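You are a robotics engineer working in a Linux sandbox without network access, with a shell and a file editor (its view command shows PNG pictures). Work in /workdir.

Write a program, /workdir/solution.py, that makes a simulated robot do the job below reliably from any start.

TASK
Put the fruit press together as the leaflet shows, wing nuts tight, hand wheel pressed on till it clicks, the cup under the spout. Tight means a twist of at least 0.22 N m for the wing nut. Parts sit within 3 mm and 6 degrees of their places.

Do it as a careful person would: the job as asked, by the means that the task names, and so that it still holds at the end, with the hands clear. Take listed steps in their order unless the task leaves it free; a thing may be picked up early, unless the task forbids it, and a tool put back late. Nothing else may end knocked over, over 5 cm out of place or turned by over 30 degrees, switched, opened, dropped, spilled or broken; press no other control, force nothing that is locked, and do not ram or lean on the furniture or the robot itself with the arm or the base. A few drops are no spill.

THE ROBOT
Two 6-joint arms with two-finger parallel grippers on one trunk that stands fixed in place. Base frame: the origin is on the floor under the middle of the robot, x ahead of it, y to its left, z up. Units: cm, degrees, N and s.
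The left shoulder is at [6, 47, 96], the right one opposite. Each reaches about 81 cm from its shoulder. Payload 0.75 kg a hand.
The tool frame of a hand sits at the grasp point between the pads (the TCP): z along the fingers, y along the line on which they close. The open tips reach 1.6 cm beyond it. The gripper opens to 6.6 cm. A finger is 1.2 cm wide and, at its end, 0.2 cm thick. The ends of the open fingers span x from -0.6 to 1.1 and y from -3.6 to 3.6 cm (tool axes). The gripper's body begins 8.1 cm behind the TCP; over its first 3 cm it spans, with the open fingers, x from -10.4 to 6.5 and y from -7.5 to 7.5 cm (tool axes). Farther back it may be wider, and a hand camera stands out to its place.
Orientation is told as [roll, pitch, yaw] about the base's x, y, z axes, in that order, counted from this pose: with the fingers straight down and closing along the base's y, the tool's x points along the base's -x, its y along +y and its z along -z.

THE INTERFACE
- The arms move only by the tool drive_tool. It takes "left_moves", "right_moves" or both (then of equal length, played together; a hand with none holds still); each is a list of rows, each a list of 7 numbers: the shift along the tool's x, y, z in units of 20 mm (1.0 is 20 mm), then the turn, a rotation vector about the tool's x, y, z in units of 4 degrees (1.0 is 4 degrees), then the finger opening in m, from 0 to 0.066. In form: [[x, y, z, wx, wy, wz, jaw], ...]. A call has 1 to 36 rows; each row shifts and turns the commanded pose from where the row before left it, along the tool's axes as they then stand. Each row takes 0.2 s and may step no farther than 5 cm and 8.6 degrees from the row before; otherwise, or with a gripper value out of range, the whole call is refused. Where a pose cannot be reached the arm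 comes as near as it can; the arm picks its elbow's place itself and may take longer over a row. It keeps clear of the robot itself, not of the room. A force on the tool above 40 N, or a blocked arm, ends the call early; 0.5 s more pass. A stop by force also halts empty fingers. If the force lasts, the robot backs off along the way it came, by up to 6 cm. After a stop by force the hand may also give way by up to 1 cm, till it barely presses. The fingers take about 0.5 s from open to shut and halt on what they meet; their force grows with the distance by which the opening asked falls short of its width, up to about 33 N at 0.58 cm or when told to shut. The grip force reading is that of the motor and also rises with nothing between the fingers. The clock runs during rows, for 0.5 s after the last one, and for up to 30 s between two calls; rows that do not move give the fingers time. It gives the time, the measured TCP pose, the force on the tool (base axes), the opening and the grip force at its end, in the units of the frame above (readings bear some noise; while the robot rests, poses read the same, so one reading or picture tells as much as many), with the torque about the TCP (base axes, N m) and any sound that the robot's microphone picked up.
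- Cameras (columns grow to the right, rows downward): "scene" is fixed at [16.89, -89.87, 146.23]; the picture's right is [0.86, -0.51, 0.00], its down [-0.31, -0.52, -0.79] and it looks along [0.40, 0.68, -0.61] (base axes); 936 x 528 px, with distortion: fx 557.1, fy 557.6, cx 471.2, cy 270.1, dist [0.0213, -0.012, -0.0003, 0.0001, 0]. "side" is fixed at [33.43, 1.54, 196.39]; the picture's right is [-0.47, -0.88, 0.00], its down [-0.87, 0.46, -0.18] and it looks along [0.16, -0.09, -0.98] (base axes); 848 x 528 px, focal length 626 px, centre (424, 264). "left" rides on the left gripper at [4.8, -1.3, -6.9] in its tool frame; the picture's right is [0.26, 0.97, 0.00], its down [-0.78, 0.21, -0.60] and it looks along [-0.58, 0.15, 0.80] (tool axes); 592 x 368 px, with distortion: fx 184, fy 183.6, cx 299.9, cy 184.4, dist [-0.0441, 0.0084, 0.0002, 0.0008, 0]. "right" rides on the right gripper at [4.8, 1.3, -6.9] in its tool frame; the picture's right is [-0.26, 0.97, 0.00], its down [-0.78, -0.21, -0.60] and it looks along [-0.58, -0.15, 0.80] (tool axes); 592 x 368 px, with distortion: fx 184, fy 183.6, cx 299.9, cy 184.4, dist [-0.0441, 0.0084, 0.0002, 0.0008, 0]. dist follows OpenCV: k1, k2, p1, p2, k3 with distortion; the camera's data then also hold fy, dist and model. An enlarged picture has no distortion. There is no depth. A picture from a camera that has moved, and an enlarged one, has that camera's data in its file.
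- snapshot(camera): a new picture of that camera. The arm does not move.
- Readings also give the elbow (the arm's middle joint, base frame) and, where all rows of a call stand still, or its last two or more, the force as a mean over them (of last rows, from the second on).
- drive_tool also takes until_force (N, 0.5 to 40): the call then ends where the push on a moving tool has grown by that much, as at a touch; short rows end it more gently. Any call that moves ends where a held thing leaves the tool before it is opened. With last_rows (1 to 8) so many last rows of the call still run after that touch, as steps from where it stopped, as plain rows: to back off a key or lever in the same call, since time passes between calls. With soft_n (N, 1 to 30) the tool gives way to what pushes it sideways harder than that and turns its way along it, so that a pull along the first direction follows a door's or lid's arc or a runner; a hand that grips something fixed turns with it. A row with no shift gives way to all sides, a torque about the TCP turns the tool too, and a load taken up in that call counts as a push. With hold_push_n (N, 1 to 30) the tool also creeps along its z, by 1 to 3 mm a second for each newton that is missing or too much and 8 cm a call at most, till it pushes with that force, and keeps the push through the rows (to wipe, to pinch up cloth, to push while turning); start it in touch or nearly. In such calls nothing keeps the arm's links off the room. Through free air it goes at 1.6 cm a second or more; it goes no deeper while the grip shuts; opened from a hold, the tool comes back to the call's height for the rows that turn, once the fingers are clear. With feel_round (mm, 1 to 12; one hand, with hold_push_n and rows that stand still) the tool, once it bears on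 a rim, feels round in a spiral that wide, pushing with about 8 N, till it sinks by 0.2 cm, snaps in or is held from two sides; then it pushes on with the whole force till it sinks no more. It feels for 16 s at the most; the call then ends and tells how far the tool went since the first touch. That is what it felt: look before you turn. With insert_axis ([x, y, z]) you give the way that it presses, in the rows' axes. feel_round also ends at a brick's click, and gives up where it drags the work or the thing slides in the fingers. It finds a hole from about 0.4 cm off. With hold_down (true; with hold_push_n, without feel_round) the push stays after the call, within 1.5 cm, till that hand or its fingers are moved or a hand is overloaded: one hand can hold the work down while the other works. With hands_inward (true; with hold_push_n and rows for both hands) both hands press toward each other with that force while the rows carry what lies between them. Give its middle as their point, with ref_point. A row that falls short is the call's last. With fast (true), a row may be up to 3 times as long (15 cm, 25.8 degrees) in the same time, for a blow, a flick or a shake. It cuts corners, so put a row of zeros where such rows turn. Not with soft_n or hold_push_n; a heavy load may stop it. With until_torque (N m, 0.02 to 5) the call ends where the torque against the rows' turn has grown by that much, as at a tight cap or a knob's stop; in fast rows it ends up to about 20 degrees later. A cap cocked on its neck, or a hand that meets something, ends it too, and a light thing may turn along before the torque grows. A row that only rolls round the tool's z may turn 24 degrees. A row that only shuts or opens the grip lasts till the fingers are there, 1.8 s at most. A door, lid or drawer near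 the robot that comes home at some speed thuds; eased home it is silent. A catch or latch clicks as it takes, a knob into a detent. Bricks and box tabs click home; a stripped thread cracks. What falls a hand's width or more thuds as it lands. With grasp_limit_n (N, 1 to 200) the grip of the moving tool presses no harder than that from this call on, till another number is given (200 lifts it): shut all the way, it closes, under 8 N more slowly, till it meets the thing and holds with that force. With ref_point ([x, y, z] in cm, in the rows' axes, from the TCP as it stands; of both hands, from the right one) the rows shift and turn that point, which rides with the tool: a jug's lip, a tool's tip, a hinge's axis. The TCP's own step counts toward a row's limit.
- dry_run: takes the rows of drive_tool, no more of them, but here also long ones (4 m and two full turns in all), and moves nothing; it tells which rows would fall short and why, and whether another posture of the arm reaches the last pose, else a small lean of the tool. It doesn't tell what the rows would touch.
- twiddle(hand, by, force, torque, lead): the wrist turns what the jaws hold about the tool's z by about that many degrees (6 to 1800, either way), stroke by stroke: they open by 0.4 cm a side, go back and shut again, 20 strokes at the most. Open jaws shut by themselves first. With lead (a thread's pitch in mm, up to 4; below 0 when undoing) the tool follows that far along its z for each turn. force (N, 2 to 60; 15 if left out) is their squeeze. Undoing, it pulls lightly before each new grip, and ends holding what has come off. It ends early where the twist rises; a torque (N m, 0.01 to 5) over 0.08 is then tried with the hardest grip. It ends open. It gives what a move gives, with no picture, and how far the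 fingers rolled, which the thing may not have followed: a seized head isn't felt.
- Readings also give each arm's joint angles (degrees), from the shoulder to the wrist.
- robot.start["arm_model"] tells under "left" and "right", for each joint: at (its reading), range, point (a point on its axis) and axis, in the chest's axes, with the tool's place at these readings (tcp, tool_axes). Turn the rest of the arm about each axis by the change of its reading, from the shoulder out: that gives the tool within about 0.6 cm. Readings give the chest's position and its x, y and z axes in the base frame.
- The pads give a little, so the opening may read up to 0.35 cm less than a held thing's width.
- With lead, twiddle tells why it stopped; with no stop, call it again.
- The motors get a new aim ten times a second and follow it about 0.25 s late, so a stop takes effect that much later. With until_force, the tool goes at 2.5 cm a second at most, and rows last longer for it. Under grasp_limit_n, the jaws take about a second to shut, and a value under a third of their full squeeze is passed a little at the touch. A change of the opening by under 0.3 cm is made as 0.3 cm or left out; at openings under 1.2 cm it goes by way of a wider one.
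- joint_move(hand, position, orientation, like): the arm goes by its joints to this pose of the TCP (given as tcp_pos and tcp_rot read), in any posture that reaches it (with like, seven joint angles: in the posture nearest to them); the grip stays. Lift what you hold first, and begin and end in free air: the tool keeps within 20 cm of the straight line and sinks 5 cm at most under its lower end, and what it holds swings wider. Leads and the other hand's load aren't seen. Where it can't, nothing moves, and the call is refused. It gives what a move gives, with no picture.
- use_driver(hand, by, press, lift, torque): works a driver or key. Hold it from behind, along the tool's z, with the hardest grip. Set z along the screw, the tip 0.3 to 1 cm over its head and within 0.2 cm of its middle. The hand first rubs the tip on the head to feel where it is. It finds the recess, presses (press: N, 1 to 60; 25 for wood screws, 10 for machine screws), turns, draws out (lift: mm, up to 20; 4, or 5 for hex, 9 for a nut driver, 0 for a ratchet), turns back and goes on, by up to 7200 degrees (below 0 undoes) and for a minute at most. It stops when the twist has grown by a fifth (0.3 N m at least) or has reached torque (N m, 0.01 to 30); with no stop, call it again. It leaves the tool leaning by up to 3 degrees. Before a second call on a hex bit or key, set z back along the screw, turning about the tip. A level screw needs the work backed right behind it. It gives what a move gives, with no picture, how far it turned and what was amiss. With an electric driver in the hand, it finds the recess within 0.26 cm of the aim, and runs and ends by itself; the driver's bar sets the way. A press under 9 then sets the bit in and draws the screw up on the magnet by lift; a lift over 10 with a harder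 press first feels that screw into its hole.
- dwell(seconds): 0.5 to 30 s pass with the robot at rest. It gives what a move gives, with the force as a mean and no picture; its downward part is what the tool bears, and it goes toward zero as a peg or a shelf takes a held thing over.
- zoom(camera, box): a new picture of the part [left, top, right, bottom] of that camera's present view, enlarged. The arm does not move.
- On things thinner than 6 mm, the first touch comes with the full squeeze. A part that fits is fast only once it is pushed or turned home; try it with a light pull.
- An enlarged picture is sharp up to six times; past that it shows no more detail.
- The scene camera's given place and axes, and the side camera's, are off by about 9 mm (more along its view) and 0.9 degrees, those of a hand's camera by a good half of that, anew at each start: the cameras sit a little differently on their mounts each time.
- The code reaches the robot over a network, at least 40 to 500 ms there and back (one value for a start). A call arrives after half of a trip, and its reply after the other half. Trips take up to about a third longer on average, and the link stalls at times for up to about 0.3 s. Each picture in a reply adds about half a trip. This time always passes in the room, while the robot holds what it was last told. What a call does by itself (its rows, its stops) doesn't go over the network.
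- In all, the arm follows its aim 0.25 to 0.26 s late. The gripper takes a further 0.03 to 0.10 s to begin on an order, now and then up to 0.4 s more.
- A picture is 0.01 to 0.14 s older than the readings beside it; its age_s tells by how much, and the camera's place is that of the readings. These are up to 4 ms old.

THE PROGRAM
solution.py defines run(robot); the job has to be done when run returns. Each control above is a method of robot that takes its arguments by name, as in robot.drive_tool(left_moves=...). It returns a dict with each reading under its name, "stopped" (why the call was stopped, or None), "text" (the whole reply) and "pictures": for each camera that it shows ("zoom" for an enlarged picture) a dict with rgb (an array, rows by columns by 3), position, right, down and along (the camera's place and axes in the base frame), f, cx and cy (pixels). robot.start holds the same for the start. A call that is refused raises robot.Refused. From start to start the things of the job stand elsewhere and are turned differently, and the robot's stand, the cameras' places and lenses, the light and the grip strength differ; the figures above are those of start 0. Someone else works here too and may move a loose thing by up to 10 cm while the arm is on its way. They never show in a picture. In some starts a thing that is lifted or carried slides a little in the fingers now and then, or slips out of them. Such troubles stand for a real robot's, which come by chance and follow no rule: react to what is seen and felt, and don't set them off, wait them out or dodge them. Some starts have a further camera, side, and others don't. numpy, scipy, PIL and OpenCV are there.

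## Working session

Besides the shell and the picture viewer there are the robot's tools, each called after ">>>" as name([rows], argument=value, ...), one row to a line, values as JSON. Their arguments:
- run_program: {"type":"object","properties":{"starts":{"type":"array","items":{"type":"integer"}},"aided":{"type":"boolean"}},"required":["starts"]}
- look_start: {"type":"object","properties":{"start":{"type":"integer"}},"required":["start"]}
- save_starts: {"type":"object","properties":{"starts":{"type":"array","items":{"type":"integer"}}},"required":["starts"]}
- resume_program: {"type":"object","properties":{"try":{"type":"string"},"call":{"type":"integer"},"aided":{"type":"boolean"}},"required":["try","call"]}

Start 0 reads:
t: 0.0
left_tcp_pos: [30.53, 18.02, 108.82]
left_tcp_rot: [1.0, 0.8, -0.1]
left_ft_force: [-0.1, -1.2, 0.1]
left_ft_torque: [-0.03, 0.0, 0.03]
left_finger_gap: 6.6
left_finger_force: 0.0
left_joint angles: [49.8, 5.1, 0.0, 78.3, 0.0, 97.8, 49.6]
left_elbow: [11.6, 40.39, 125.3]
right_tcp_pos: [26.99, -10.33, 107.2]
right_tcp_rot: [-1.0, 0.6, 0.4]
right_ft_force: [0.1, 0.1, -0.1]
right_ft_torque: [-0.03, 0.01, -0.01]
right_finger_gap: 6.6
right_finger_force: 0.0
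right_joint angles: [60.2, 13.6, 0.0, 69.9, 0.0, 97.7, 59.8]
right_elbow: [12.39, -35.81, 123.8]
chest position: [0.0, 0.02, 95.99]
chest axes: [[1.0, 0.0, 0.0], [0.0, 1.0, 0.0], [0.0, 0.0, 1.0]]
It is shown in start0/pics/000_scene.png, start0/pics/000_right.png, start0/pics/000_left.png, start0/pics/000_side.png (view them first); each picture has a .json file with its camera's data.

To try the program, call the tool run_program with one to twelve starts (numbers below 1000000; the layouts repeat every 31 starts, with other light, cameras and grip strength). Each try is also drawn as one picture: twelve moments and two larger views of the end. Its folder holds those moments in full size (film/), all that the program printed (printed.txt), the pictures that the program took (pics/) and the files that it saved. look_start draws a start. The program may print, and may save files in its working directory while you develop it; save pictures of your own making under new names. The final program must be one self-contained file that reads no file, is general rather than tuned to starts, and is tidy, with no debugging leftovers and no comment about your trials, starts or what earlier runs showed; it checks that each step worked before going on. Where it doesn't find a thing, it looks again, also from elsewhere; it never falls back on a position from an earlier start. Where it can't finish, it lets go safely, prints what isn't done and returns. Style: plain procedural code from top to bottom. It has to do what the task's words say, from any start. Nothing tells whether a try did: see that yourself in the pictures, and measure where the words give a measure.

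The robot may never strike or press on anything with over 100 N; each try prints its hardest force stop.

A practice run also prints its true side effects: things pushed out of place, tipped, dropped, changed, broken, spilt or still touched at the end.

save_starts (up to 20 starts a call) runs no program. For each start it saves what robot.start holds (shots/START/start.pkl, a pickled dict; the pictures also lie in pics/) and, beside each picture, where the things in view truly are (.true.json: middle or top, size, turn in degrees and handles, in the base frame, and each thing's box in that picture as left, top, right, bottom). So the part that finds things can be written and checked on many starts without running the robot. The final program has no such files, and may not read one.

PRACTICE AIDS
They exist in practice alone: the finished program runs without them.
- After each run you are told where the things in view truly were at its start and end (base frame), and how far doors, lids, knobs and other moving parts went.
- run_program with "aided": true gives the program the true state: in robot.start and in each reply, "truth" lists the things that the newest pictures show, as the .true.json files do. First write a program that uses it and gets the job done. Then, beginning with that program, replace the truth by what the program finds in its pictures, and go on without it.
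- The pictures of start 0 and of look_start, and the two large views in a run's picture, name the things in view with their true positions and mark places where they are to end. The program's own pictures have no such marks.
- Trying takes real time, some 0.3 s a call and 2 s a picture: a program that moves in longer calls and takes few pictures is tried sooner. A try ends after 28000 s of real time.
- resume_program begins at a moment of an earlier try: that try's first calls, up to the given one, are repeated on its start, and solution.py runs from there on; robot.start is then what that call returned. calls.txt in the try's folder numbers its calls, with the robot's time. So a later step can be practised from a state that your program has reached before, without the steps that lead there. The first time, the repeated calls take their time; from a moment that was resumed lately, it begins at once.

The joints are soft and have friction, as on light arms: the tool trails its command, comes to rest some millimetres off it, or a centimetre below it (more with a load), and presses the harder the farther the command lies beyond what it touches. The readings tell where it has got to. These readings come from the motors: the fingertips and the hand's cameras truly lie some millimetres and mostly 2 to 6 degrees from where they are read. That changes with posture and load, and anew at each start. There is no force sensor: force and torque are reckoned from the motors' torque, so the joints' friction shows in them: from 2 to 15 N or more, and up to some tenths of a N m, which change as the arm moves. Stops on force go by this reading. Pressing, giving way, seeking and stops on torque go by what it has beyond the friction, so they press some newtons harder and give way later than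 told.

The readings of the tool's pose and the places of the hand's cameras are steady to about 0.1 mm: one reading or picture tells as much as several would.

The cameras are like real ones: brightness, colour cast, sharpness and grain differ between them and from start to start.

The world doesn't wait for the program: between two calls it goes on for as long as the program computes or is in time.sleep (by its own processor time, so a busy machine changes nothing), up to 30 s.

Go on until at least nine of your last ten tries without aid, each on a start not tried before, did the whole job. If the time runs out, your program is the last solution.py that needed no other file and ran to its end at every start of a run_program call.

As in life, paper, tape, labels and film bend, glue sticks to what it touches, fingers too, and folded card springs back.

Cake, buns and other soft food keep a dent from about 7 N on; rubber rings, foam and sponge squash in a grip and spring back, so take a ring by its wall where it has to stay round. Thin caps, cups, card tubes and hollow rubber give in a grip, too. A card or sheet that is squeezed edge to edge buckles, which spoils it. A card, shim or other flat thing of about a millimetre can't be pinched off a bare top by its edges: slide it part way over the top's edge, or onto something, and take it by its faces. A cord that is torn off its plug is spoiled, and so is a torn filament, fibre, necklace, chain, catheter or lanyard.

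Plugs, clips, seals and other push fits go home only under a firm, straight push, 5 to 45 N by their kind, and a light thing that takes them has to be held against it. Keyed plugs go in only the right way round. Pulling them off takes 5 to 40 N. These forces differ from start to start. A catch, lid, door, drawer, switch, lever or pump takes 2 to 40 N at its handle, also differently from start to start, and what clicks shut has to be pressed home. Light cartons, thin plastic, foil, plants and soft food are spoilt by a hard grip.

```bash
cd /workdir; ls -laR . | head -60; nproc; free -g; python3 -c "import cv2,scipy,numpy;print(cv2.__version__,scipy.__version__,numpy.__version__)"
```

```text
.:
total 16
drwxr-xr-x  4 agent agent 4096 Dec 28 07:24 .
drwxr-xr-x 22 root  root  4096 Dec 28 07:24 ..
drwxr-xr-x  2 agent agent 4096 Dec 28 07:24 pics
drwxr-xr-x  3 agent agent 4096 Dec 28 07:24 start0

./pics:
total 8
drwxr-xr-x 2 agent agent 4096 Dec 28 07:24 .
drwxr-xr-x 4 agent agent 4096 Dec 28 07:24 ..

./start0:
total 12
drwxr-xr-x 3 agent agent 4096 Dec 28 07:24 .
drwxr-xr-x 4 agent agent 4096 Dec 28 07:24 ..
drwxr-xr-x 2 agent agent 4096 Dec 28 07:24 pics

./start0/pics:
total 2012
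drwxr-xr-x 2 agent agent   4096 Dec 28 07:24 .
drwxr-xr-x 3 agent agent   4096 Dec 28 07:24 ..
-rw-r--r-- 1 agent agent    272 Jan  1  1970 000_left.json
-rw-r--r-- 1 agent agent 318626 Jan  1  1970 000_left.png
-rw-r--r-- 1 agent agent    274 Jan  1  1970 000_right.json
-rw-r--r-- 1 agent agent 313400 Jan  1  1970 000_right.png
-rw-r--r-- 1 agent agent    273 Jan  1  1970 000_scene.json
-rw-r--r-- 1 agent agent 760949 Jan  1  1970 000_scene.png
-rw-r--r-- 1 agent agent    194 Jan  1  1970 000_side.json
-rw-r--r-- 1 agent agent 636441 Jan  1  1970 000_side.png
2
               total        used        free      shared  buff/cache   available
Mem:               3           0           3           0           0           3
Swap:              0           0           0
4.12.0 1.16.1 2.3.5
```

View /workdir/start0/pics/000_scene.png

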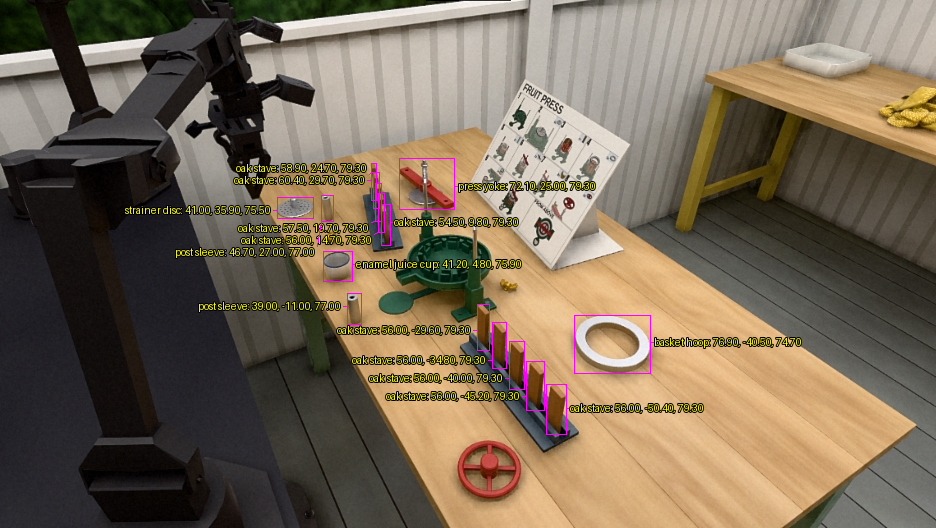

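View /workdir/start0/pics/000_side.png

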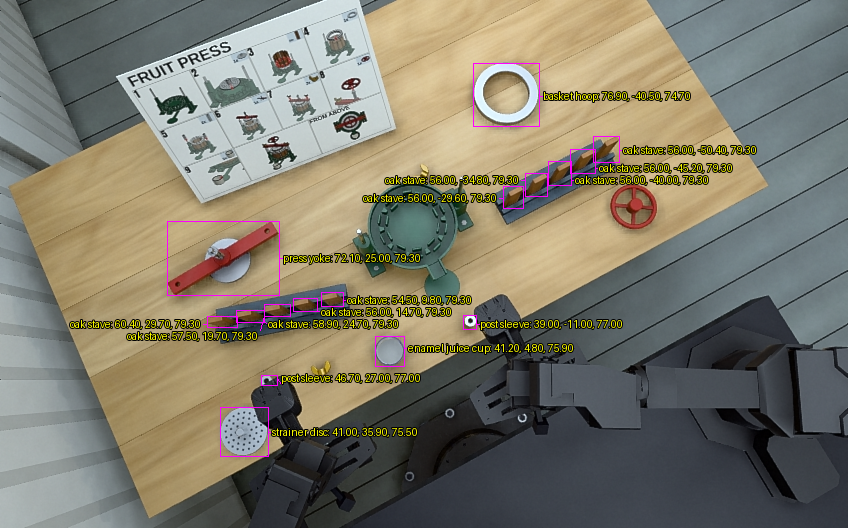

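View /workdir/start0/pics/000_left.png

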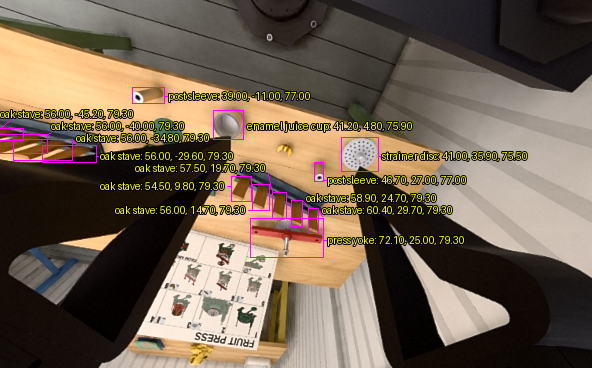

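View /workdir/start0/pics/000_right.png

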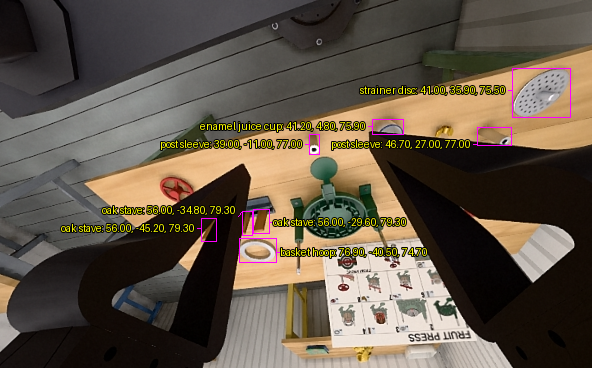

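```bash
cd /workdir; cat start0/pics/*.json; cat > solution.py <<'EOF'
import numpy as np
from PIL import Image
def run(robot):
    print(robot.start.keys())
    for k,v in robot.start.items():
        if k not in ('pictures',): print(k, v)
    for k,v in robot.start['pictures'].items():
        print(k, {a:b for a,b in v.items() if a!='rgb'})
    for cam,box in [('side',[110,0,400,210]),('side',[110,40,260,140]),('side',[230,0,380,100]),('side',[150,100,300,210]),('side',[270,60,400,170]),('scene',[465,70,640,280]),
        ('side',[340,160,500,310]),('scene',[370,200,530,330]),('scene',[380,145,470,215]),('side',[160,210,290,300]),('side',[460,50,550,135]),('side',[595,170,670,240]),('scene',[440,425,540,510]),('scene',[560,300,660,385]),('scene',[455,295,590,455]),('scene',[265,180,365,290])]:
        r=robot.zoom(camera=cam,box=box)
        p=r['pictures']['zoom']
        print(cam,box,p['rgb'].shape,{a:b for a,b in p.items() if a!='rgb'})
    print(r['text'])
EOF
```

```text
{"position": [25.78, 16.75, 115.75], "right": [-0.2555, 0.9666, 0.0207], "down": [0.7837, 0.1945, 0.59], "along": [0.5662, 0.1669, -0.8071], "f": 184.0, "cx": 299.9, "cy": 184.4, "fy": 183.6, "dist": [-0.0441, 0.0084, 0.0002, 0.0008, 0], "model": "radial", "age_s": 0.091}{"position": [22.18, -9.0, 114.0], "right": [0.2479, 0.9687, -0.0182], "down": [0.7828, -0.1891, 0.5928], "along": [0.5708, -0.1611, -0.8051], "f": 184.0, "cx": 299.9, "cy": 184.4, "fy": 183.6, "dist": [-0.0441, 0.0084, 0.0002, 0.0008, 0], "model": "radial", "age_s": 0.076}{"position": [16.89, -89.87, 146.23], "right": [0.8597, -0.5107, 0.0], "down": [-0.3116, -0.5245, -0.7924], "along": [0.4047, 0.6812, -0.61], "f": 557.1, "cx": 471.2, "cy": 270.1, "fy": 557.6, "dist": [0.0213, -0.012, -0.0003, 0.0001, 0], "model": "radial", "age_s":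 0.102}{"position": [33.43, 1.54, 196.39], "right": [-0.4688, -0.8833, 0.0], "down": [-0.8685, 0.461, -0.182], "along": [0.1608, -0.0853, -0.9833], "f": 625.5, "cx": 424.0, "cy": 264.0, "age_s": 0.079}
```

>>> run_program(starts=[0], aided=true)

```text
start 0: the program ran to its end; ended at 4 s after 16 calls; force stops 0; side effects: none; picture: runs/001_start0/film.png
truly, at the start (base frame, cm): oak stave middle [60.4, 29.7, 79.3], turned -106.0 degrees; oak stave middle [58.9, 24.7, 79.3], turned -106.0 degrees; oak stave middle [57.5, 19.7, 79.3], turned -106.0 degrees; oak stave middle [56.0, 14.7, 79.3], turned -106.0 degrees; oak stave middle [54.5, 9.8, 79.3], turned -106.0 degrees; oak stave middle [56.0, -29.6, 79.3], turned -90.0 degrees; oak stave middle [56.0, -34.8, 79.3], turned -90.0 degrees; oak stave middle [56.0, -40.0, 79.3], turned -90.0 degrees; oak stave middle [56.0, -45.2, 79.3], turned -90.0 degrees; oak stave middle [56.0, -50.4, 79.3], turned -90.0 degrees; post sleeve middle [46.7, 27.0, 77.0], turned 155.0 degrees; post sleeve middle [39.0, -11.0, 77.0], turned 52.0 degrees; strainer disc middle [41.0, 35.9, 75.5], turned 27.0 degrees; basket hoop middle [76.9, -40.5, 74.7], turned 85.0 degrees; press yoke middle [72.1, 25.0, 79.3], turned 94.0 degrees; enamel juice cup middle [41.2, 4.8, 75.9], turned -101.0 degrees
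truly, at the end (base frame, cm): oak stave middle [60.4, 29.7, 79.3], turned -106.0 degrees; oak stave middle [58.9, 24.7, 79.3], turned -106.0 degrees; oak stave middle [57.5, 19.7, 79.3], turned -106.0 degrees; oak stave middle [56.0, 14.7, 79.3], turned -106.0 degrees; oak stave middle [54.5, 9.8, 79.3], turned -106.0 degrees; oak stave middle [56.0, -29.6, 79.3], turned -90.0 degrees; oak stave middle [56.0, -34.8, 79.3], turned -90.0 degrees; oak stave middle [56.0, -40.0, 79.3], turned -90.0 degrees; oak stave middle [56.0, -45.2, 79.3], turned -90.0 degrees; oak stave middle [56.0, -50.4, 79.3], turned -90.0 degrees; post sleeve middle [46.7, 27.0, 77.0], turned 155.0 degrees; post sleeve middle [39.0, -11.0, 77.0], turned 52.0 degrees; strainer disc middle [41.0, 35.9, 75.5], turned 27.0 degrees; basket hoop middle [76.9, -40.5, 74.7], turned 85.0 degrees; press yoke middle [72.1, 25.0, 79.3], turned 94.0 degrees; enamel juice cup middle [41.2, 4.8, 75.9], turned -101.0 degrees
36, 3) {'position': array([ 16.89, -89.87, 146.23]), 'right': array([ 0.8597, -0.5107,  0.    ]), 'down': array([-0.3116, -0.5245, -0.7924]), 'along': array([ 0.4047,  0.6812, -0.61  ]), 'f': 2255.4, 'cx': 553.6, 'cy': 283.3, 'age_s': 0.094}
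scene [380, 145, 470, 215] (526, 936, 3) {'position': array([ 16.89, -89.87, 146.23]), 'right': array([ 0.8597, -0.5107,  0.    ]), 'down': array([-0.3116, -0.5245, -0.7924]), 'along': array([ 0.4047,  0.6812, -0.61  ]), 'f': 4193.4, 'cx': 815.5, 'cy': 939.7, 'age_s': 0.076}
side [160, 210, 290, 300] (528, 848, 3) {'position': array([ 33.43,   1.54, 196.39]), 'right': array([-0.4688, -0.8833,  0.    ]), 'down': array([-0.8685,  0.461 , -0.182 ]), 'along': array([ 0.1608, -0.0853, -0.9833]), 'f': 3669.5, 'cx': 1591.5, 'cy': 316.8, 'age_s': 0.079}
side [460, 50, 550, 135] (528, 848, 3) {'position': array([ 33.43,   1.54, 196.39]), 'right': array([-0.4688, -0.8833,  0.    ]), 'down': array([-0.8685,  0.461 , -0.182 ]), 'along': array([ 0.1608, -0.0853, -0.9833]), 'f': 3885.3, 'cx': -79.2, 'cy': 1329.3, 'age_s': 0.099}
side [595, 170, 670, 240] (528, 848, 3) {'position': array([ 33.43,   1.54, 196.39]), 'right': array([-0.4688, -0.8833,  0.    ]), 'down': array([-0.8685,  0.461 , -0.182 ]), 'along': array([ 0.1608, -0.0853, -0.9833]), 'f': 4717.9, 'cx': -1148.7, 'cy': 709.0, 'age_s': 0.101}
scene [440, 425, 540, 510] (526, 936, 3) {'position': array([ 16.89, -89.87, 146.23]), 'right': array([ 0.8597, -0.5107,  0.    ]), 'down': array([-0.3116, -0.5245, -0.7924]), 'along': array([ 0.4047,  0.6812, -0.61  ]), 'f': 3469.5, 'cx': 351.1, 'cy': -962.3, 'age_s': 0.083}
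scene [560, 300, 660, 385] (526, 936, 3) {'position': array([ 16.89, -89.87, 146.23]), 'right': array([ 0.8597, -0.5107,  0.    ]), 'down': array([-0.3116, -0.5245, -0.7924]), 'along': array([ 0.4047,  0.6812, -0.61  ]), 'f': 3452.7, 'cx': -390.4, 'cy': -184.8, 'age_s': 0.078}
scene [455, 295, 590, 455] (526, 936, 3) {'position': array([ 16.89, -89.87, 146.23]), 'right': array([ 0.8597, -0.5107,  0.    ]), 'down': array([-0.3116, -0.5245, -0.7924]), 'along': array([ 0.4047,  0.6812, -0.61  ]), 'f': 1836.3, 'cx': 299.1, 'cy': -82.2, 'age_s': 0.094}
scene [265, 180, 365, 290] (526, 936, 3) {'position': array([ 16.89, -89.87, 146.23]), 'right': array([ 0.8597, -0.5107,  0.    ]), 'down': array([-0.3116, -0.5245, -0.7924]), 'along': array([ 0.4047,  0.6812, -0.61  ]), 'f': 2667.4, 'cx': 1214.1, 'cy': 430.3, 'age_s': 0.086}
4.79 times; it has an f, cx and cy of its own
```

>>> save_starts(starts=[0,1,2,3,4,5,6,7,8,9,10,11,12,13,14,15,16,17,18,19])

```text
shots/0: start.pkl, pics/000_scene.true.json, pics/000_right.true.json, pics/000_left.true.json, pics/000_side.true.json
shots/1: start.pkl, pics/000_scene.true.json, pics/000_right.true.json, pics/000_left.true.json, pics/000_side.true.json
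shots/2: start.pkl, pics/000_scene.true.json, pics/000_right.true.json, pics/000_left.true.json, pics/000_side.true.json
shots/3: start.pkl, pics/000_scene.true.json, pics/000_right.true.json, pics/000_left.true.json, pics/000_side.true.json
shots/4: start.pkl, pics/000_scene.true.json, pics/000_right.true.json, pics/000_left.true.json, pics/000_side.true.json
shots/5: start.pkl, pics/000_scene.true.json, pics/000_right.true.json, pics/000_left.true.json, pics/000_side.true.json
shots/6: start.pkl, pics/000_scene.true.json, pics/000_right.true.json, pics/000_left.true.json, pics/000_side.true.json
shots/7: start.pkl, pics/000_scene.true.json, pics/000_right.true.json, pics/000_left.true.json, pics/000_side.true.json
shots/8: start.pkl, pics/000_scene.true.json, pics/000_right.true.json, pics/000_left.true.json, pics/000_side.true.json
shots/9: start.pkl, pics/000_scene.true.json, pics/000_right.true.json, pics/000_left.true.json, pics/000_side.true.json
shots/10: start.pkl, pics/000_scene.true.json, pics/000_right.true.json, pics/000_left.true.json, pics/000_side.true.json
shots/11: start.pkl, pics/000_scene.true.json, pics/000_right.true.json, pics/000_left.true.json, pics/000_side.true.json
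shots/12: start.pkl, pics/000_scene.true.json, pics/000_right.true.json, pics/000_left.true.json, pics/000_side.true.json
shots/13: start.pkl, pics/000_scene.true.json, pics/000_right.true.json, pics/000_left.true.json, pics/000_side.true.json
shots/14: start.pkl, pics/000_scene.true.json, pics/000_right.true.json, pics/000_left.true.json, pics/000_side.true.json
shots/15: start.pkl, pics/000_scene.true.json, pics/000_right.true.json, pics/000_left.true.json, pics/000_side.true.json
shots/16: start.pkl, pics/000_scene.true.json, pics/000_right.true.json, pics/000_left.true.json, pics/000_side.true.json
shots/17: start.pkl, pics/000_scene.true.json, pics/000_right.true.json, pics/000_left.true.json, pics/000_side.true.json
shots/18: start.pkl, pics/000_scene.true.json, pics/000_right.true.json, pics/000_left.true.json, pics/000_side.true.json
shots/19: start.pkl, pics/000_scene.true.json, pics/000_right.true.json, pics/000_left.true.json, pics/000_side.true.json
```

```bash
cd /workdir; ls -R runs/001_start0; head -c 9000 runs/001_start0/printed.txt; cat runs/001_start0/calls.txt | head -30; ls shots/*/pics | grep side.png | wc -l
```

```text
runs/001_start0:
calls.txt
film
film.png
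pics
printed.txt
solution.py

runs/001_start0/film:
00_0s.png
01_0s.png
02_0s.png
03_0s.png
04_0s.png
05_0s.png
06_4s.png
07_4s.png
08_4s.png
09_4s.png
10_4s.png
11_4s.png

runs/001_start0/pics:
000_left.json
000_left.png
000_right.json
000_right.png
000_scene.json
000_scene.png
000_side.json
000_side.png
001_zoom.json
001_zoom.png
002_zoom.json
002_zoom.png
003_zoom.json
003_zoom.png
004_zoom.json
004_zoom.png
005_zoom.json
005_zoom.png
006_zoom.json
006_zoom.png
007_zoom.json
007_zoom.png
008_zoom.json
008_zoom.png
009_zoom.json
009_zoom.png
010_zoom.json
010_zoom.png
011_zoom.json
011_zoom.png
012_zoom.json
012_zoom.png
013_zoom.json
013_zoom.png
014_zoom.json
014_zoom.png
015_zoom.json
015_zoom.png
016_zoom.json
016_zoom.png
dict_keys(['stopped', 'text', 't', 'left_tcp_pos', 'left_tcp_rot', 'left_ft_force', 'left_ft_torque', 'left_finger_gap', 'left_finger_force', 'left_joint angles', 'left_elbow', 'right_tcp_pos', 'right_tcp_rot', 'right_ft_force', 'right_ft_torque', 'right_finger_gap', 'right_finger_force', 'right_joint angles', 'right_elbow', 'chest position', 'chest axes', 'truth', 'pictures', 'arm_model'])
stopped None
text t: 0.0
left_tcp_pos: [30.53, 18.02, 108.82]
left_tcp_rot: [1.0, 0.8, -0.1]
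left_ft_force: [-0.1, -1.2, 0.1]
left_ft_torque: [-0.03, 0.0, 0.03]
left_finger_gap: 6.6
left_finger_force: 0.0
left_joint angles: [49.8, 5.1, 0.0, 78.3, 0.0, 97.8, 49.6]
left_elbow: [11.6, 40.39, 125.3]
right_tcp_pos: [26.99, -10.33, 107.2]
right_tcp_rot: [-1.0, 0.6, 0.4]
right_ft_force: [0.1, 0.1, -0.1]
right_ft_torque: [-0.03, 0.01, -0.01]
right_finger_gap: 6.6
right_finger_force: 0.0
right_joint angles: [60.2, 13.6, 0.0, 69.9, 0.0, 97.7, 59.8]
right_elbow: [12.39, -35.81, 123.8]
chest position: [0.0, 0.02, 95.99]
chest axes: [[1.0, 0.0, 0.0], [0.0, 1.0, 0.0], [0.0, 0.0, 1.0]]
t 0.0
left_tcp_pos [30.53, 18.02, 108.82]
left_tcp_rot [1.0, 0.8, -0.1]
left_ft_force [-0.1, -1.2, 0.1]
left_ft_torque [-0.03, 0.0, 0.03]
left_finger_gap 6.6
left_finger_force 0.0
left_joint angles [49.8, 5.1, 0.0, 78.3, 0.0, 97.8, 49.6]
left_elbow [11.6, 40.39, 125.3]
right_tcp_pos [26.99, -10.33, 107.2]
right_tcp_rot [-1.0, 0.6, 0.4]
right_ft_force [0.1, 0.1, -0.1]
right_ft_torque [-0.03, 0.01, -0.01]
right_finger_gap 6.6
right_finger_force 0.0
right_joint angles [60.2, 13.6, 0.0, 69.9, 0.0, 97.7, 59.8]
right_elbow [12.39, -35.81, 123.8]
chest position [0.0, 0.02, 95.99]
chest axes [[1.0, 0.0, 0.0], [0.0, 1.0, 0.0], [0.0, 0.0, 1.0]]
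truth [{'name': 'oak stave', 'centre': [60.4, 29.7, 79.3], 'size': [2.8, 1.0, 9.0], 'yaw': -106.0, 'tilt': 0, 'foot_top_z': [74.8, 83.8]}, {'name': 'oak stave', 'centre': [58.9, 24.7, 79.3], 'size': [2.8, 1.0, 9.0], 'yaw': -106.0, 'tilt': 0, 'foot_top_z': [74.8, 83.8]}, {'name': 'oak stave', 'centre': [57.5, 19.7, 79.3], 'size': [2.8, 1.0, 9.0], 'yaw': -106.0, 'tilt': 0, 'foot_top_z': [74.8, 83.8]}, {'name': 'oak stave', 'centre': [56.0, 14.7, 79.3], 'size': [2.8, 1.0, 9.0], 'yaw': -106.0, 'tilt': 0, 'foot_top_z': [74.8, 83.8]}, {'name': 'oak stave', 'centre': [54.5, 9.8, 79.3], 'size': [2.8, 1.0, 9.0], 'yaw': -106.0, 'tilt': 0, 'foot_top_z': [74.8, 83.8]}, {'name': 'oak stave', 'centre': [56.0, -29.6, 79.3], 'size': [2.8, 1.0, 9.0], 'yaw': -90.0, 'tilt': 0, 'foot_top_z': [74.8, 83.8]}, {'name': 'oak stave', 'centre': [56.0, -34.8, 79.3], 'size': [2.8, 1.0, 9.0], 'yaw': -90.0, 'tilt': 0, 'foot_top_z': [74.8, 83.8]}, {'name': 'oak stave', 'centre': [56.0, -40.0, 79.3], 'size': [2.8, 1.0, 9.0], 'yaw': -90.0, 'tilt': 0, 'foot_top_z': [74.8, 83.8]}, {'name': 'oak stave', 'centre': [56.0, -45.2, 79.3], 'size': [2.8, 1.0, 9.0], 'yaw': -90.0, 'tilt': 0, 'foot_top_z': [74.8, 83.8]}, {'name': 'oak stave', 'centre': [56.0, -50.4, 79.3], 'size': [2.8, 1.0, 9.0], 'yaw': -90.0, 'tilt': 0, 'foot_top_z': [74.8, 83.8]}, {'name': 'post sleeve', 'centre': [46.7, 27.0, 77.0], 'size': [2.0, 1.9, 6.0], 'yaw': 155.0, 'tilt': 0, 'foot_top_z': [74.0, 80.0]}, {'name': 'post sleeve', 'centre': [39.0, -11.0, 77.0], 'size': [2.0, 1.9, 6.0], 'yaw': 52.0, 'tilt': 0, 'foot_top_z': [74.0, 80.0]}, {'name': 'strainer disc', 'centre': [41.0, 35.9, 75.5], 'size': [8.9, 8.9, 3.0], 'yaw': 27.0, 'tilt': 0, 'foot_top_z': [74.0, 77.0]}, {'name': 'basket hoop', 'centre': [76.9, -40.5, 74.7], 'size': [13.3, 13.3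, 1.5], 'yaw': 85.0, 'tilt': 0, 'foot_top_z': [74.0, 75.5]}, {'name': 'press yoke', 'centre': [72.1, 25.0, 79.3], 'size': [22.8, 9.0, 10.6], 'yaw': 94.0, 'tilt': 0, 'foot_top_z': [74.0, 84.6]}, {'name': 'enamel juice cup', 'centre': [41.2, 4.8, 75.9], 'size': [5.4, 5.2, 3.8], 'yaw': -101.0, 'tilt': 0, 'foot_top_z': [74.0, 77.8]}]
arm_model {'left': {'at': [49.75, 5.13, 0.0, 78.31, 0.01, 97.83, 49.58], 'range': [[-175.0, 175.0], [-104.0, 70.0], [0.0, 0.0], [2.0, 178.0], [-175.0, 175.0], [-105.0, 126.0], [-175.0, 175.0]], 'point': [[6.0, 47.0, -4.8], [6.0, 47.0, 0.0], [6.0, 47.0, 0.0], [11.56, 40.43, 29.35], [24.4, 25.26, 31.63], [30.82, 17.68, 32.77], [30.67, 17.85, 22.3]], 'axis': [[0.0, 0.0, -1.0], [0.7633, 0.6461, 0.0], [0.0, 0.0, 0.0], [0.7633, 0.6461, 0.0], [-0.6419, 0.7583, -0.1142], [0.7633, 0.6461, -0.0001], [0.0145, -0.0169, 0.9998]], 'slides': [False, False, False, False, False, False, False], 'tcp': [30.54, 18.02, 12.8], 'tool_axes': [[-0.9999, 0.0021, 0.0137], [0.0023, 0.9999, 0.0168], [-0.0137, 0.0169, -0.9998]]}, 'right': {'at': [60.22, 13.61, 0.0, 69.87, 0.01, 97.69, 59.79], 'range': [[-175.0, 175.0], [-104.0, 70.0], [0.0, 0.0], [2.0, 178.0], [-175.0, 175.0], [-105.0, 126.0], [-175.0, 175.0]], 'point': [[6.0, -47.0, -4.81], [6.0, -47.0, 0.0], [6.0, -47.0, 0.0], [12.38, -35.85, 27.76], [22.25, -18.6, 30.03], [27.19, -9.98, 31.16], [27.08, -10.16, 20.69]], 'axis': [[0.0, 0.0, 1.0], [-0.8679, 0.4967, 0.0], [0.0, 0.0, 0.0], [-0.8679, 0.4967, 0.0], [0.4935, 0.8623, 0.1135], [-0.8679, 0.4967, 0.0002], [-0.0104, -0.0177, -0.9998]], 'slides': [False, False, False, False, False, False, False], 'tcp': [26.99, -10.33, 11.19], 'tool_axes': [[-0.9999, -0.0066, 0.0097], [-0.0067, 0.9998, -0.0176], [-0.0096, -0.0177, -0.9998]]}}
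scene {'position': array([ 16.89, -89.87, 146.23]), 'right': array([ 0.8597, -0.5107,  0.    ]), 'down': array([-0.3116, -0.5245, -0.7924]), 'along': array([ 0.4047,  0.6812, -0.61  ]), 'f': 557.1, 'cx': 471.2, 'cy': 270.1, 'fy': 557.6, 'dist': array([ 0.0213, -0.012 , -0.0003,  0.0001,  0.    ]), 'model': 'radial', 'age_s': 0.102}
right {'position': array([ 22.18,  -9.  , 114.  ]), 'right': array([ 0.2479,  0.9687, -0.0182]), 'down': array([ 0.7828, -0.1891,  0.5928]), 'along': array([ 0.5708, -0.1611, -0.8051]), 'f': 184.0, 'cx': 299.9, 'cy': 184.4, 'fy': 183.6, 'dist': array([-0.0441,  0.0084,  0.0002,  0.0008,  0.    ]), 'model': 'radial', 'age_s': 0.076}
left {'position': array([ 25.78,  16.75, 115.75]), 'right': array([-0.2555,  0.9666,  0.0207]), 'down': array([0.7837, 0.1945, 0.59  ]), 'along': array([ 0.5662,  0.1669, -0.8071]), 'f': 184.0, 'cx': 299.9, 'cy': 184.4, 'fy': 183.6, 'dist': array([-0.0441,  0.0084,  0.0002,  0.0008,  0.    ]), 'model': 'radial', 'age_s': 0.091}
side {'position': array([ 33.43,   1.54, 196.39]), 'right': array([-0.4688, -0.8833,  0.    ]), 'down': array([-0.8685,  0.461 , -0.182 ]), 'along': array([ 0.1608, -0.0853, -0.9833]), 'f': 625.5, 'cx': 424.0, 'cy': 264.0, 'age_s': 0.079}
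side [110, 0, 400, 210] (528, 848, 3) {'position': array([ 33.43,   1.54, 196.39]), 'right': array([-0.4688, -0.8833,  0.    ]), 'down': array([-0.8685,  0.461 , -0.182 ]), 'along': array([ 0.1608, -0.0853, -0.9833]), 'f': 1572.6, 'cx': 848.9, 'cy': 663.8, 'age_s': 0.082}
side [110, 40, 260, 140] (528, 848, 3) {'position': array([ 33.43,   1.54, 196.39]), 'right': array([-0.4688, -0.8833,  0.    ]), 'down': array([-0.8685,  0.461 , -0.182 ]), 'along': array([ 0.1608, -0.0853, -0.9833]), 'f': 3302.5, 'cx': 1685.9, 'cy': 1182.7, 'age_s': 0.094}
side [230, 0, 380, 100] (528, 848, 3) {'position': array([ 33.43,   1.54, 196.39]), 'right': array([-0.4688, -0.8833,  0.    ]), 'down': array([-0.8685,  0.461 , -0.182 ]), 'along': array([ 0.1608, -0.0853, -0.9833]), 'f': 3302.5, 'cx': 1052.3, 'cy': 1393.9, 'age_s': 0.1}
side [150, 100, 300, 210] (528, 848, 3) {'position': array([ 33.43,   1.54, 196.39]), 'right': array([-0.4688, -0.8833,  0.    ]), 'down': array([-0.8685,  0.461 , -0.182 ]), 'along': array([ 0.1608, -0.0853, -0.9833]), 'f': 3002.3, 'cx': 1379.2, 'cy': 787.2, 'age_s': 0.089}
side [270, 60, 400, 170] (528, 848, 3) {'position': array([ 33.43,   1.54, 196.39]), 'right': array([-0.4688, -0.8833,  0.    ]), 'down': array([-0.8685,  0.461 , -0.182 ]), 'along': array([ 0.1608, -0.0853, -0.9833]), 'f': 3002.3, 'cx': 851.2, 'cy': 979.2, 'age_s': 0.091}
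scene [465, 70, 640, 280] (526, 936, 3) {'position': array([ 16.89, -89.87, 146.23]), 'right': array([ 0.8597, -0.5107,  0.    ]), 'down': array([-0.3116, -0.5245, -0.7924]), 'along': array([ 0.4047,  0.6812, -0.61  ]), 'f': 1399.4, 'cx': 264.1, 'cy': 500.7, 'age_s': 0.096}
side [340, 160, 500, 310] (528, 848, 3) {'position': array([ 33.43,   1.54, 196.39]), 'right': array([-0.4688, -0.8833,  0.    ]), 'down': array([-0.8685,  0.461 , -0.182 ]), 'along': array([ 0.1608, -0.0853, -0.9833]), 'f': 2201.7, 'cx': 438.1, 'cy': 366.1, 'age_s': 0.079}
scene [370, 200, 530, 330] (526, 936, 3) {'position': array([ 16.89, -89.87, 146.23]), 'right': array([ 0.8597, -0.5107,  0.    ]), 'down': array([-0.3116, -0.5245, -0.7924]), 'along': array([ 0.4047,  0.6812, -0.61  ]), 'f': 2255.4, 'cx': 553.6, 'cy': 283.3, 'age_s': 0.094}
scene [380, 145, 470, 215] (526, 936, 3) {'position': array([ 16.89, -89.87, 146.23]), 'right': array([ 0.8597, -0.5107,  0.    ]), 'down': array([-0.3116, -0.5245, -0.7924]), 'along': array([ 0.4047,  0.6812, -0.61  ]), 'f': 4193.4, 'cx': 815.5, 'cy': 939.7, 'age_s': 0.076}
side [160, 2101 0.2 s zoom
2 0.5 s zoom
3 0.7 s zoom
4 1.0 s zoom
5 1.2 s zoom
6 1.5 s zoom
7 1.7 s zoom
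8 2.0 s zoom
9 2.2 s zoom
10 2.5 s zoom
11 2.7 s zoom
12 3.0 s zoom
13 3.3 s zoom
14 3.6 s zoom
15 3.8 s zoom
16 4.1 s zoom
20
```

View /workdir/runs/001_start0/film.png

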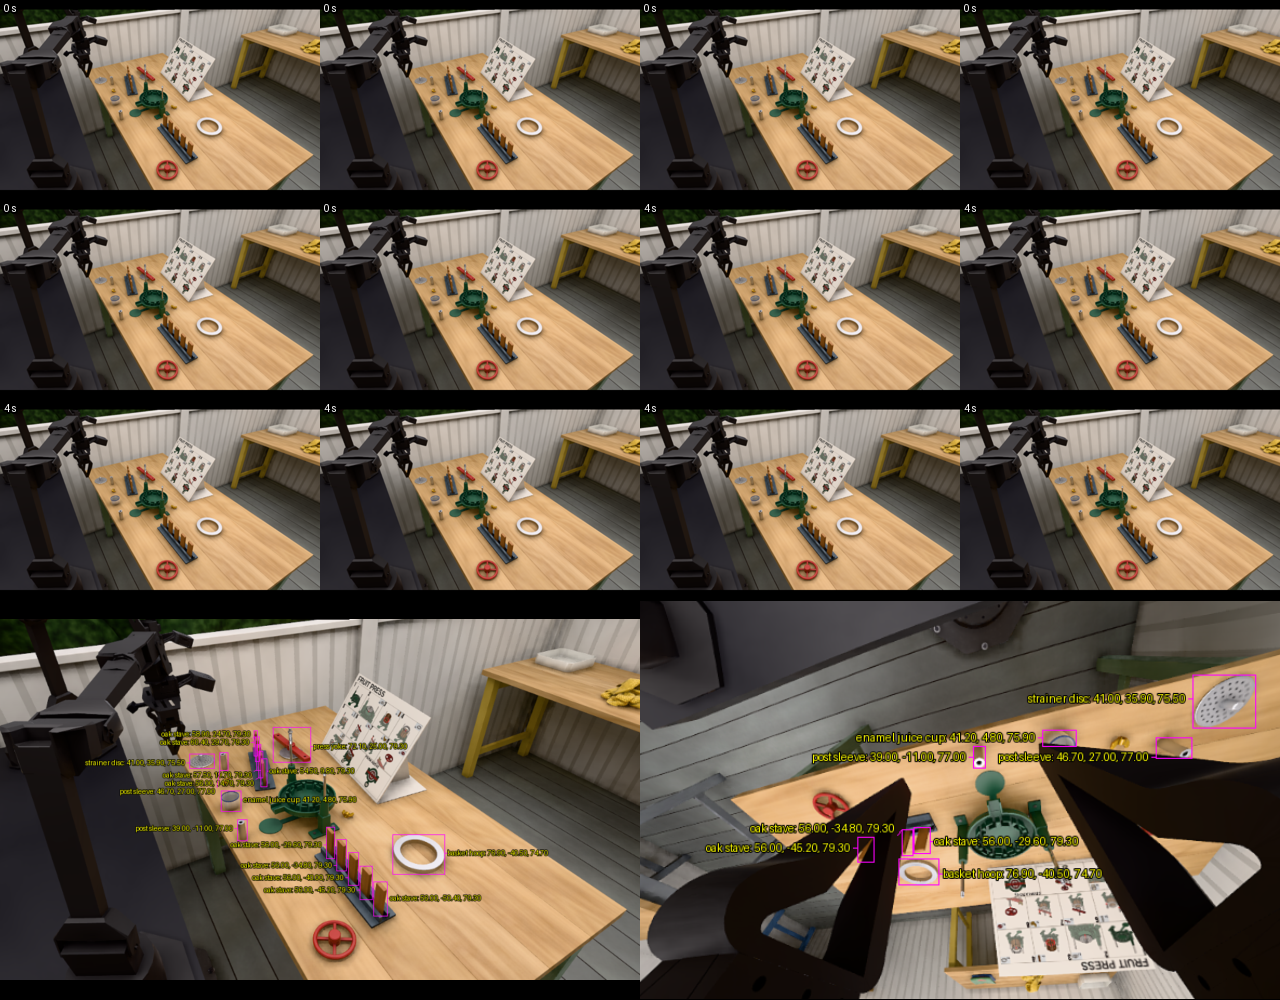

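View /workdir/runs/001_start0/pics/001_zoom.png

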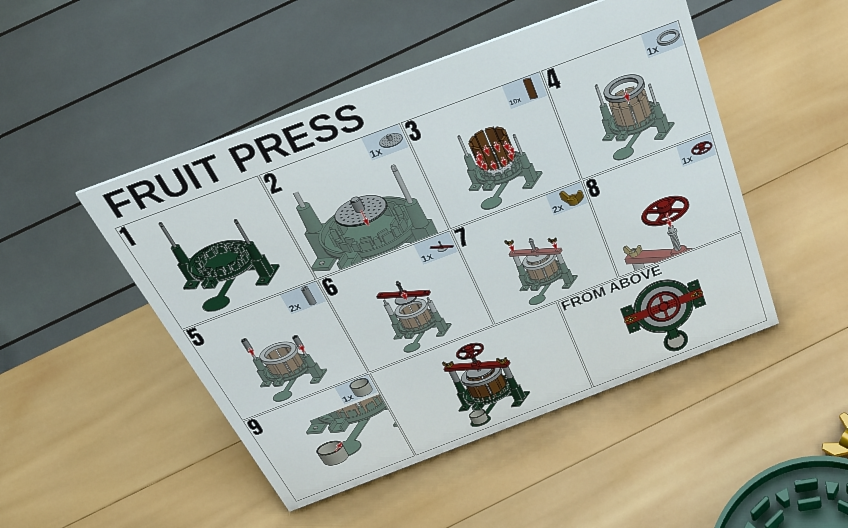

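View /workdir/runs/001_start0/pics/002_zoom.png

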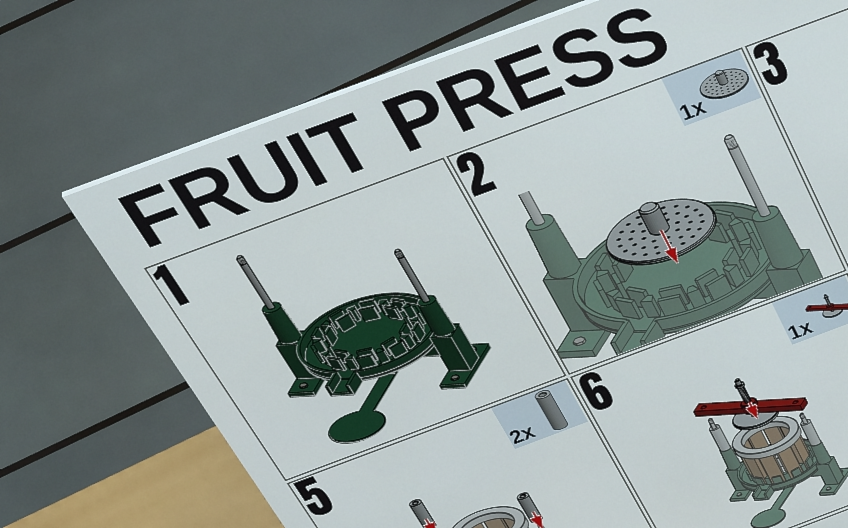

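View /workdir/runs/001_start0/pics/003_zoom.png

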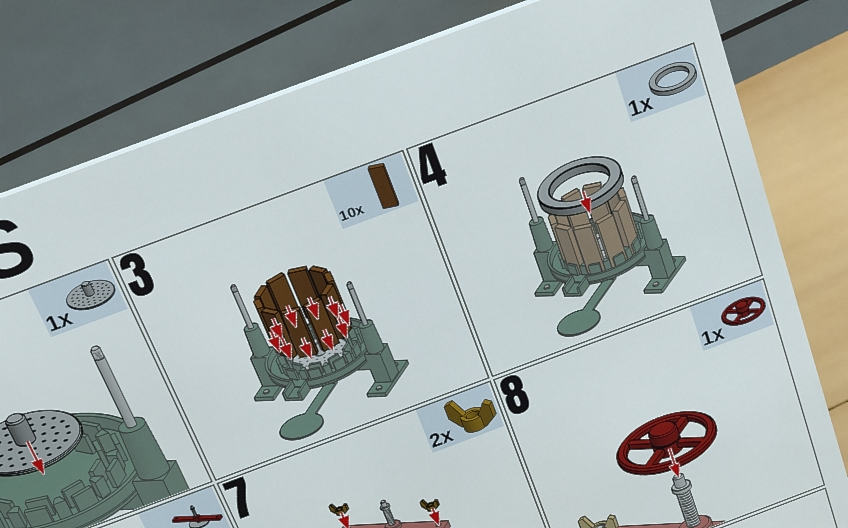

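View /workdir/runs/001_start0/pics/004_zoom.png

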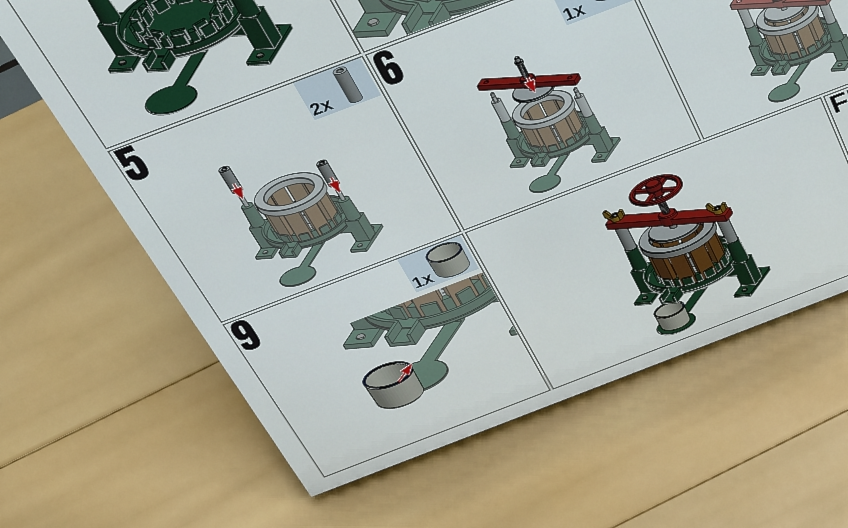

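View /workdir/runs/001_start0/pics/005_zoom.png

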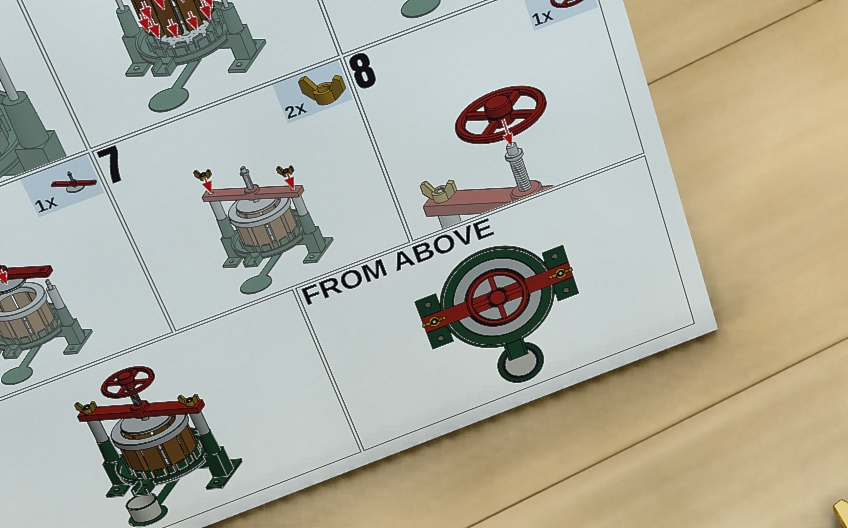

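View /workdir/runs/001_start0/pics/007_zoom.png

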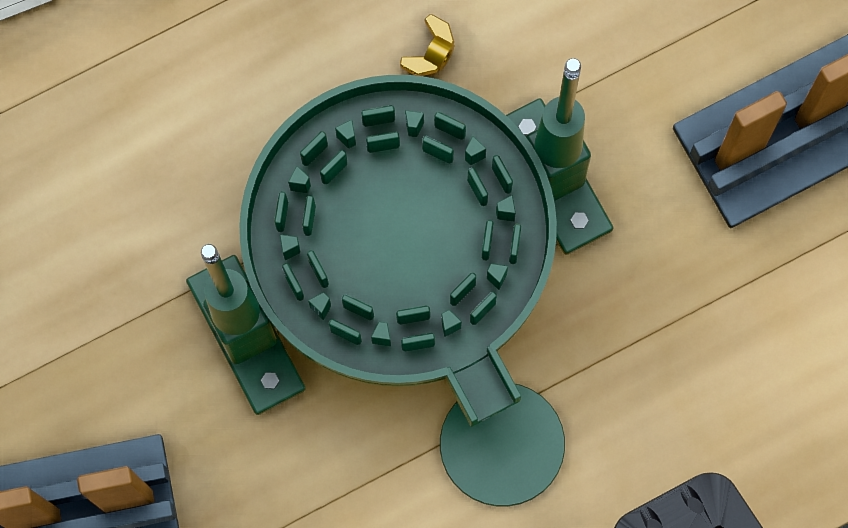

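View /workdir/runs/001_start0/pics/008_zoom.png

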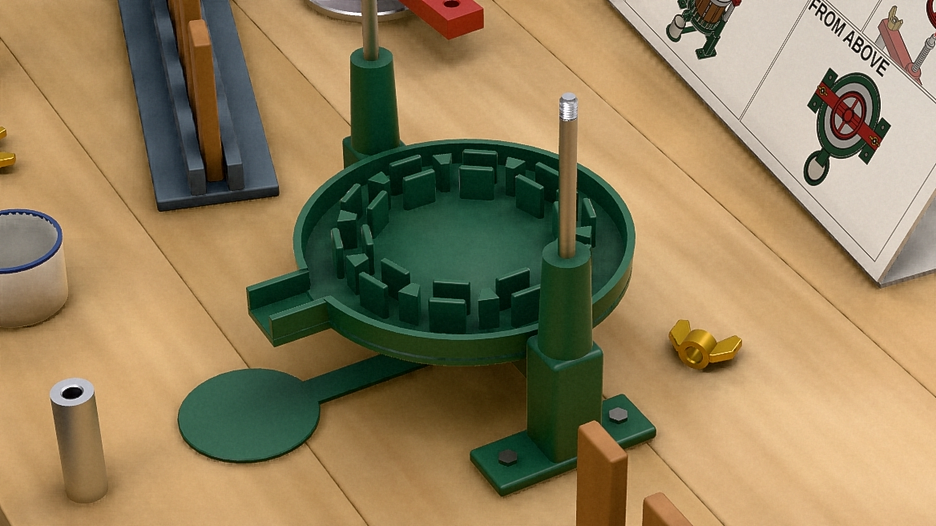

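```bash
cd /workdir; cat > mont.py <<'EOF'
import sys
from PIL import Image, ImageDraw
def mont(files,out,cols=2,w=None):
    ims=[Image.open(f).convert('RGB') for f in files]
    if w: ims=[i.resize((w,int(i.height*w/i.width)),Image.LANCZOS) for i in ims]
    W=max(i.width for i in ims);H=max(i.height for i in ims)
    rows=(len(ims)+cols-1)//cols
    M=Image.new('RGB',(W*cols,H*rows))
    for k,i in enumerate(ims):
        ImageDraw.Draw(i).text((3,3),'/'.join(files[k].split('/')[-3:]),fill=(255,0,255))
        M.paste(i,((k%cols)*W,(k//cols)*H))
    M.save(out)
if __name__=='__main__':
    mont(sys.argv[4:],sys.argv[1],int(sys.argv[2]),int(sys.argv[3]) or None)
EOF
P=runs/001_start0/pics; python3 mont.py /tmp/a.png 2 800 $P/009_zoom.png $P/010_zoom.png $P/012_zoom.png $P/013_zoom.png;python3 mont.py /tmp/b.png 2 800 $P/011_zoom.png $P/014_zoom.png $P/015_zoom.png $P/016_zoom.png; cat shots/1/pics/000_scene.true.json | head -c 1500; ls shots/*/pics/*side.png
```

```text
{"time_s": 0.0, "things": [{"name": "oak stave", "centre": [43.1, 43.2, 79.3], "size": [2.8, 1.0, 9.0], "yaw": -76.0, "tilt": 0, "foot_top_z": [74.8, 83.8], "box": [342, 176, 357, 206]}, {"name": "oak stave", "centre": [44.3, 38.1, 79.3], "size": [2.8, 1.0, 9.0], "yaw": -76.0, "tilt": 0, "foot_top_z": [74.8, 83.8], "box": [359, 184, 373, 214]}, {"name": "oak stave", "centre": [45.6, 33.1, 79.3], "size": [2.8, 1.0, 9.0], "yaw": -76.0, "tilt": 0, "foot_top_z": [74.8, 83.8], "box": [376, 192, 390, 223]}, {"name": "oak stave", "centre": [46.9, 28.0, 79.3], "size": [2.8, 1.0, 9.0], "yaw": -76.0, "tilt": 0, "foot_top_z": [74.8, 83.8], "box": [393, 201, 407, 232]}, {"name": "oak stave", "centre": [48.2, 23.0, 79.3], "size": [2.8, 1.0, 9.0], "yaw": -76.0, "tilt": 0, "foot_top_z": [74.8, 83.8], "box": [411, 210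, 425, 241]}, {"name": "oak stave", "centre": [41.4, -9.6, 79.3], "size": [2.8, 1.0, 9.0], "yaw": -79.0, "tilt": 0, "foot_top_z": [74.8, 83.8], "box": [486, 310, 500, 343]}, {"name": "oak stave", "centre": [42.4, -14.7, 79.3], "size": [2.8, 1.0, 9.0], "yaw": -79.0, "tilt": 0, "foot_top_z": [74.8, 83.8], "box": [506, 323, 521, 356]}, {"name": "oak stave", "centre": [43.4, -19.8, 79.3], "size": [2.8, 1.0, 9.0], "yaw": -79.0, "tilt": 0, "foot_top_z": [74.8, 83.8], "box": [528, 336, 544, 369]}, {"name": "oak stave", "centre": [44.5, -24.9, 79.3], "size": [2.8, 1.0, 9.0], "yaw": -79.0, "tilt": 0, "foot_top_z": [74.8, 83.8], "box": [549, 350, 567, 375]}, {"name": "oak stave", "centre"shots/0/pics/000_side.png
shots/1/pics/000_side.png
shots/10/pics/000_side.png
shots/11/pics/000_side.png
shots/12/pics/000_side.png
shots/13/pics/000_side.png
shots/14/pics/000_side.png
shots/15/pics/000_side.png
shots/16/pics/000_side.png
shots/17/pics/000_side.png
shots/18/pics/000_side.png
shots/19/pics/000_side.png
shots/2/pics/000_side.png
shots/3/pics/000_side.png
shots/4/pics/000_side.png
shots/5/pics/000_side.png
shots/6/pics/000_side.png
shots/7/pics/000_side.png
shots/8/pics/000_side.png
shots/9/pics/000_side.png
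```

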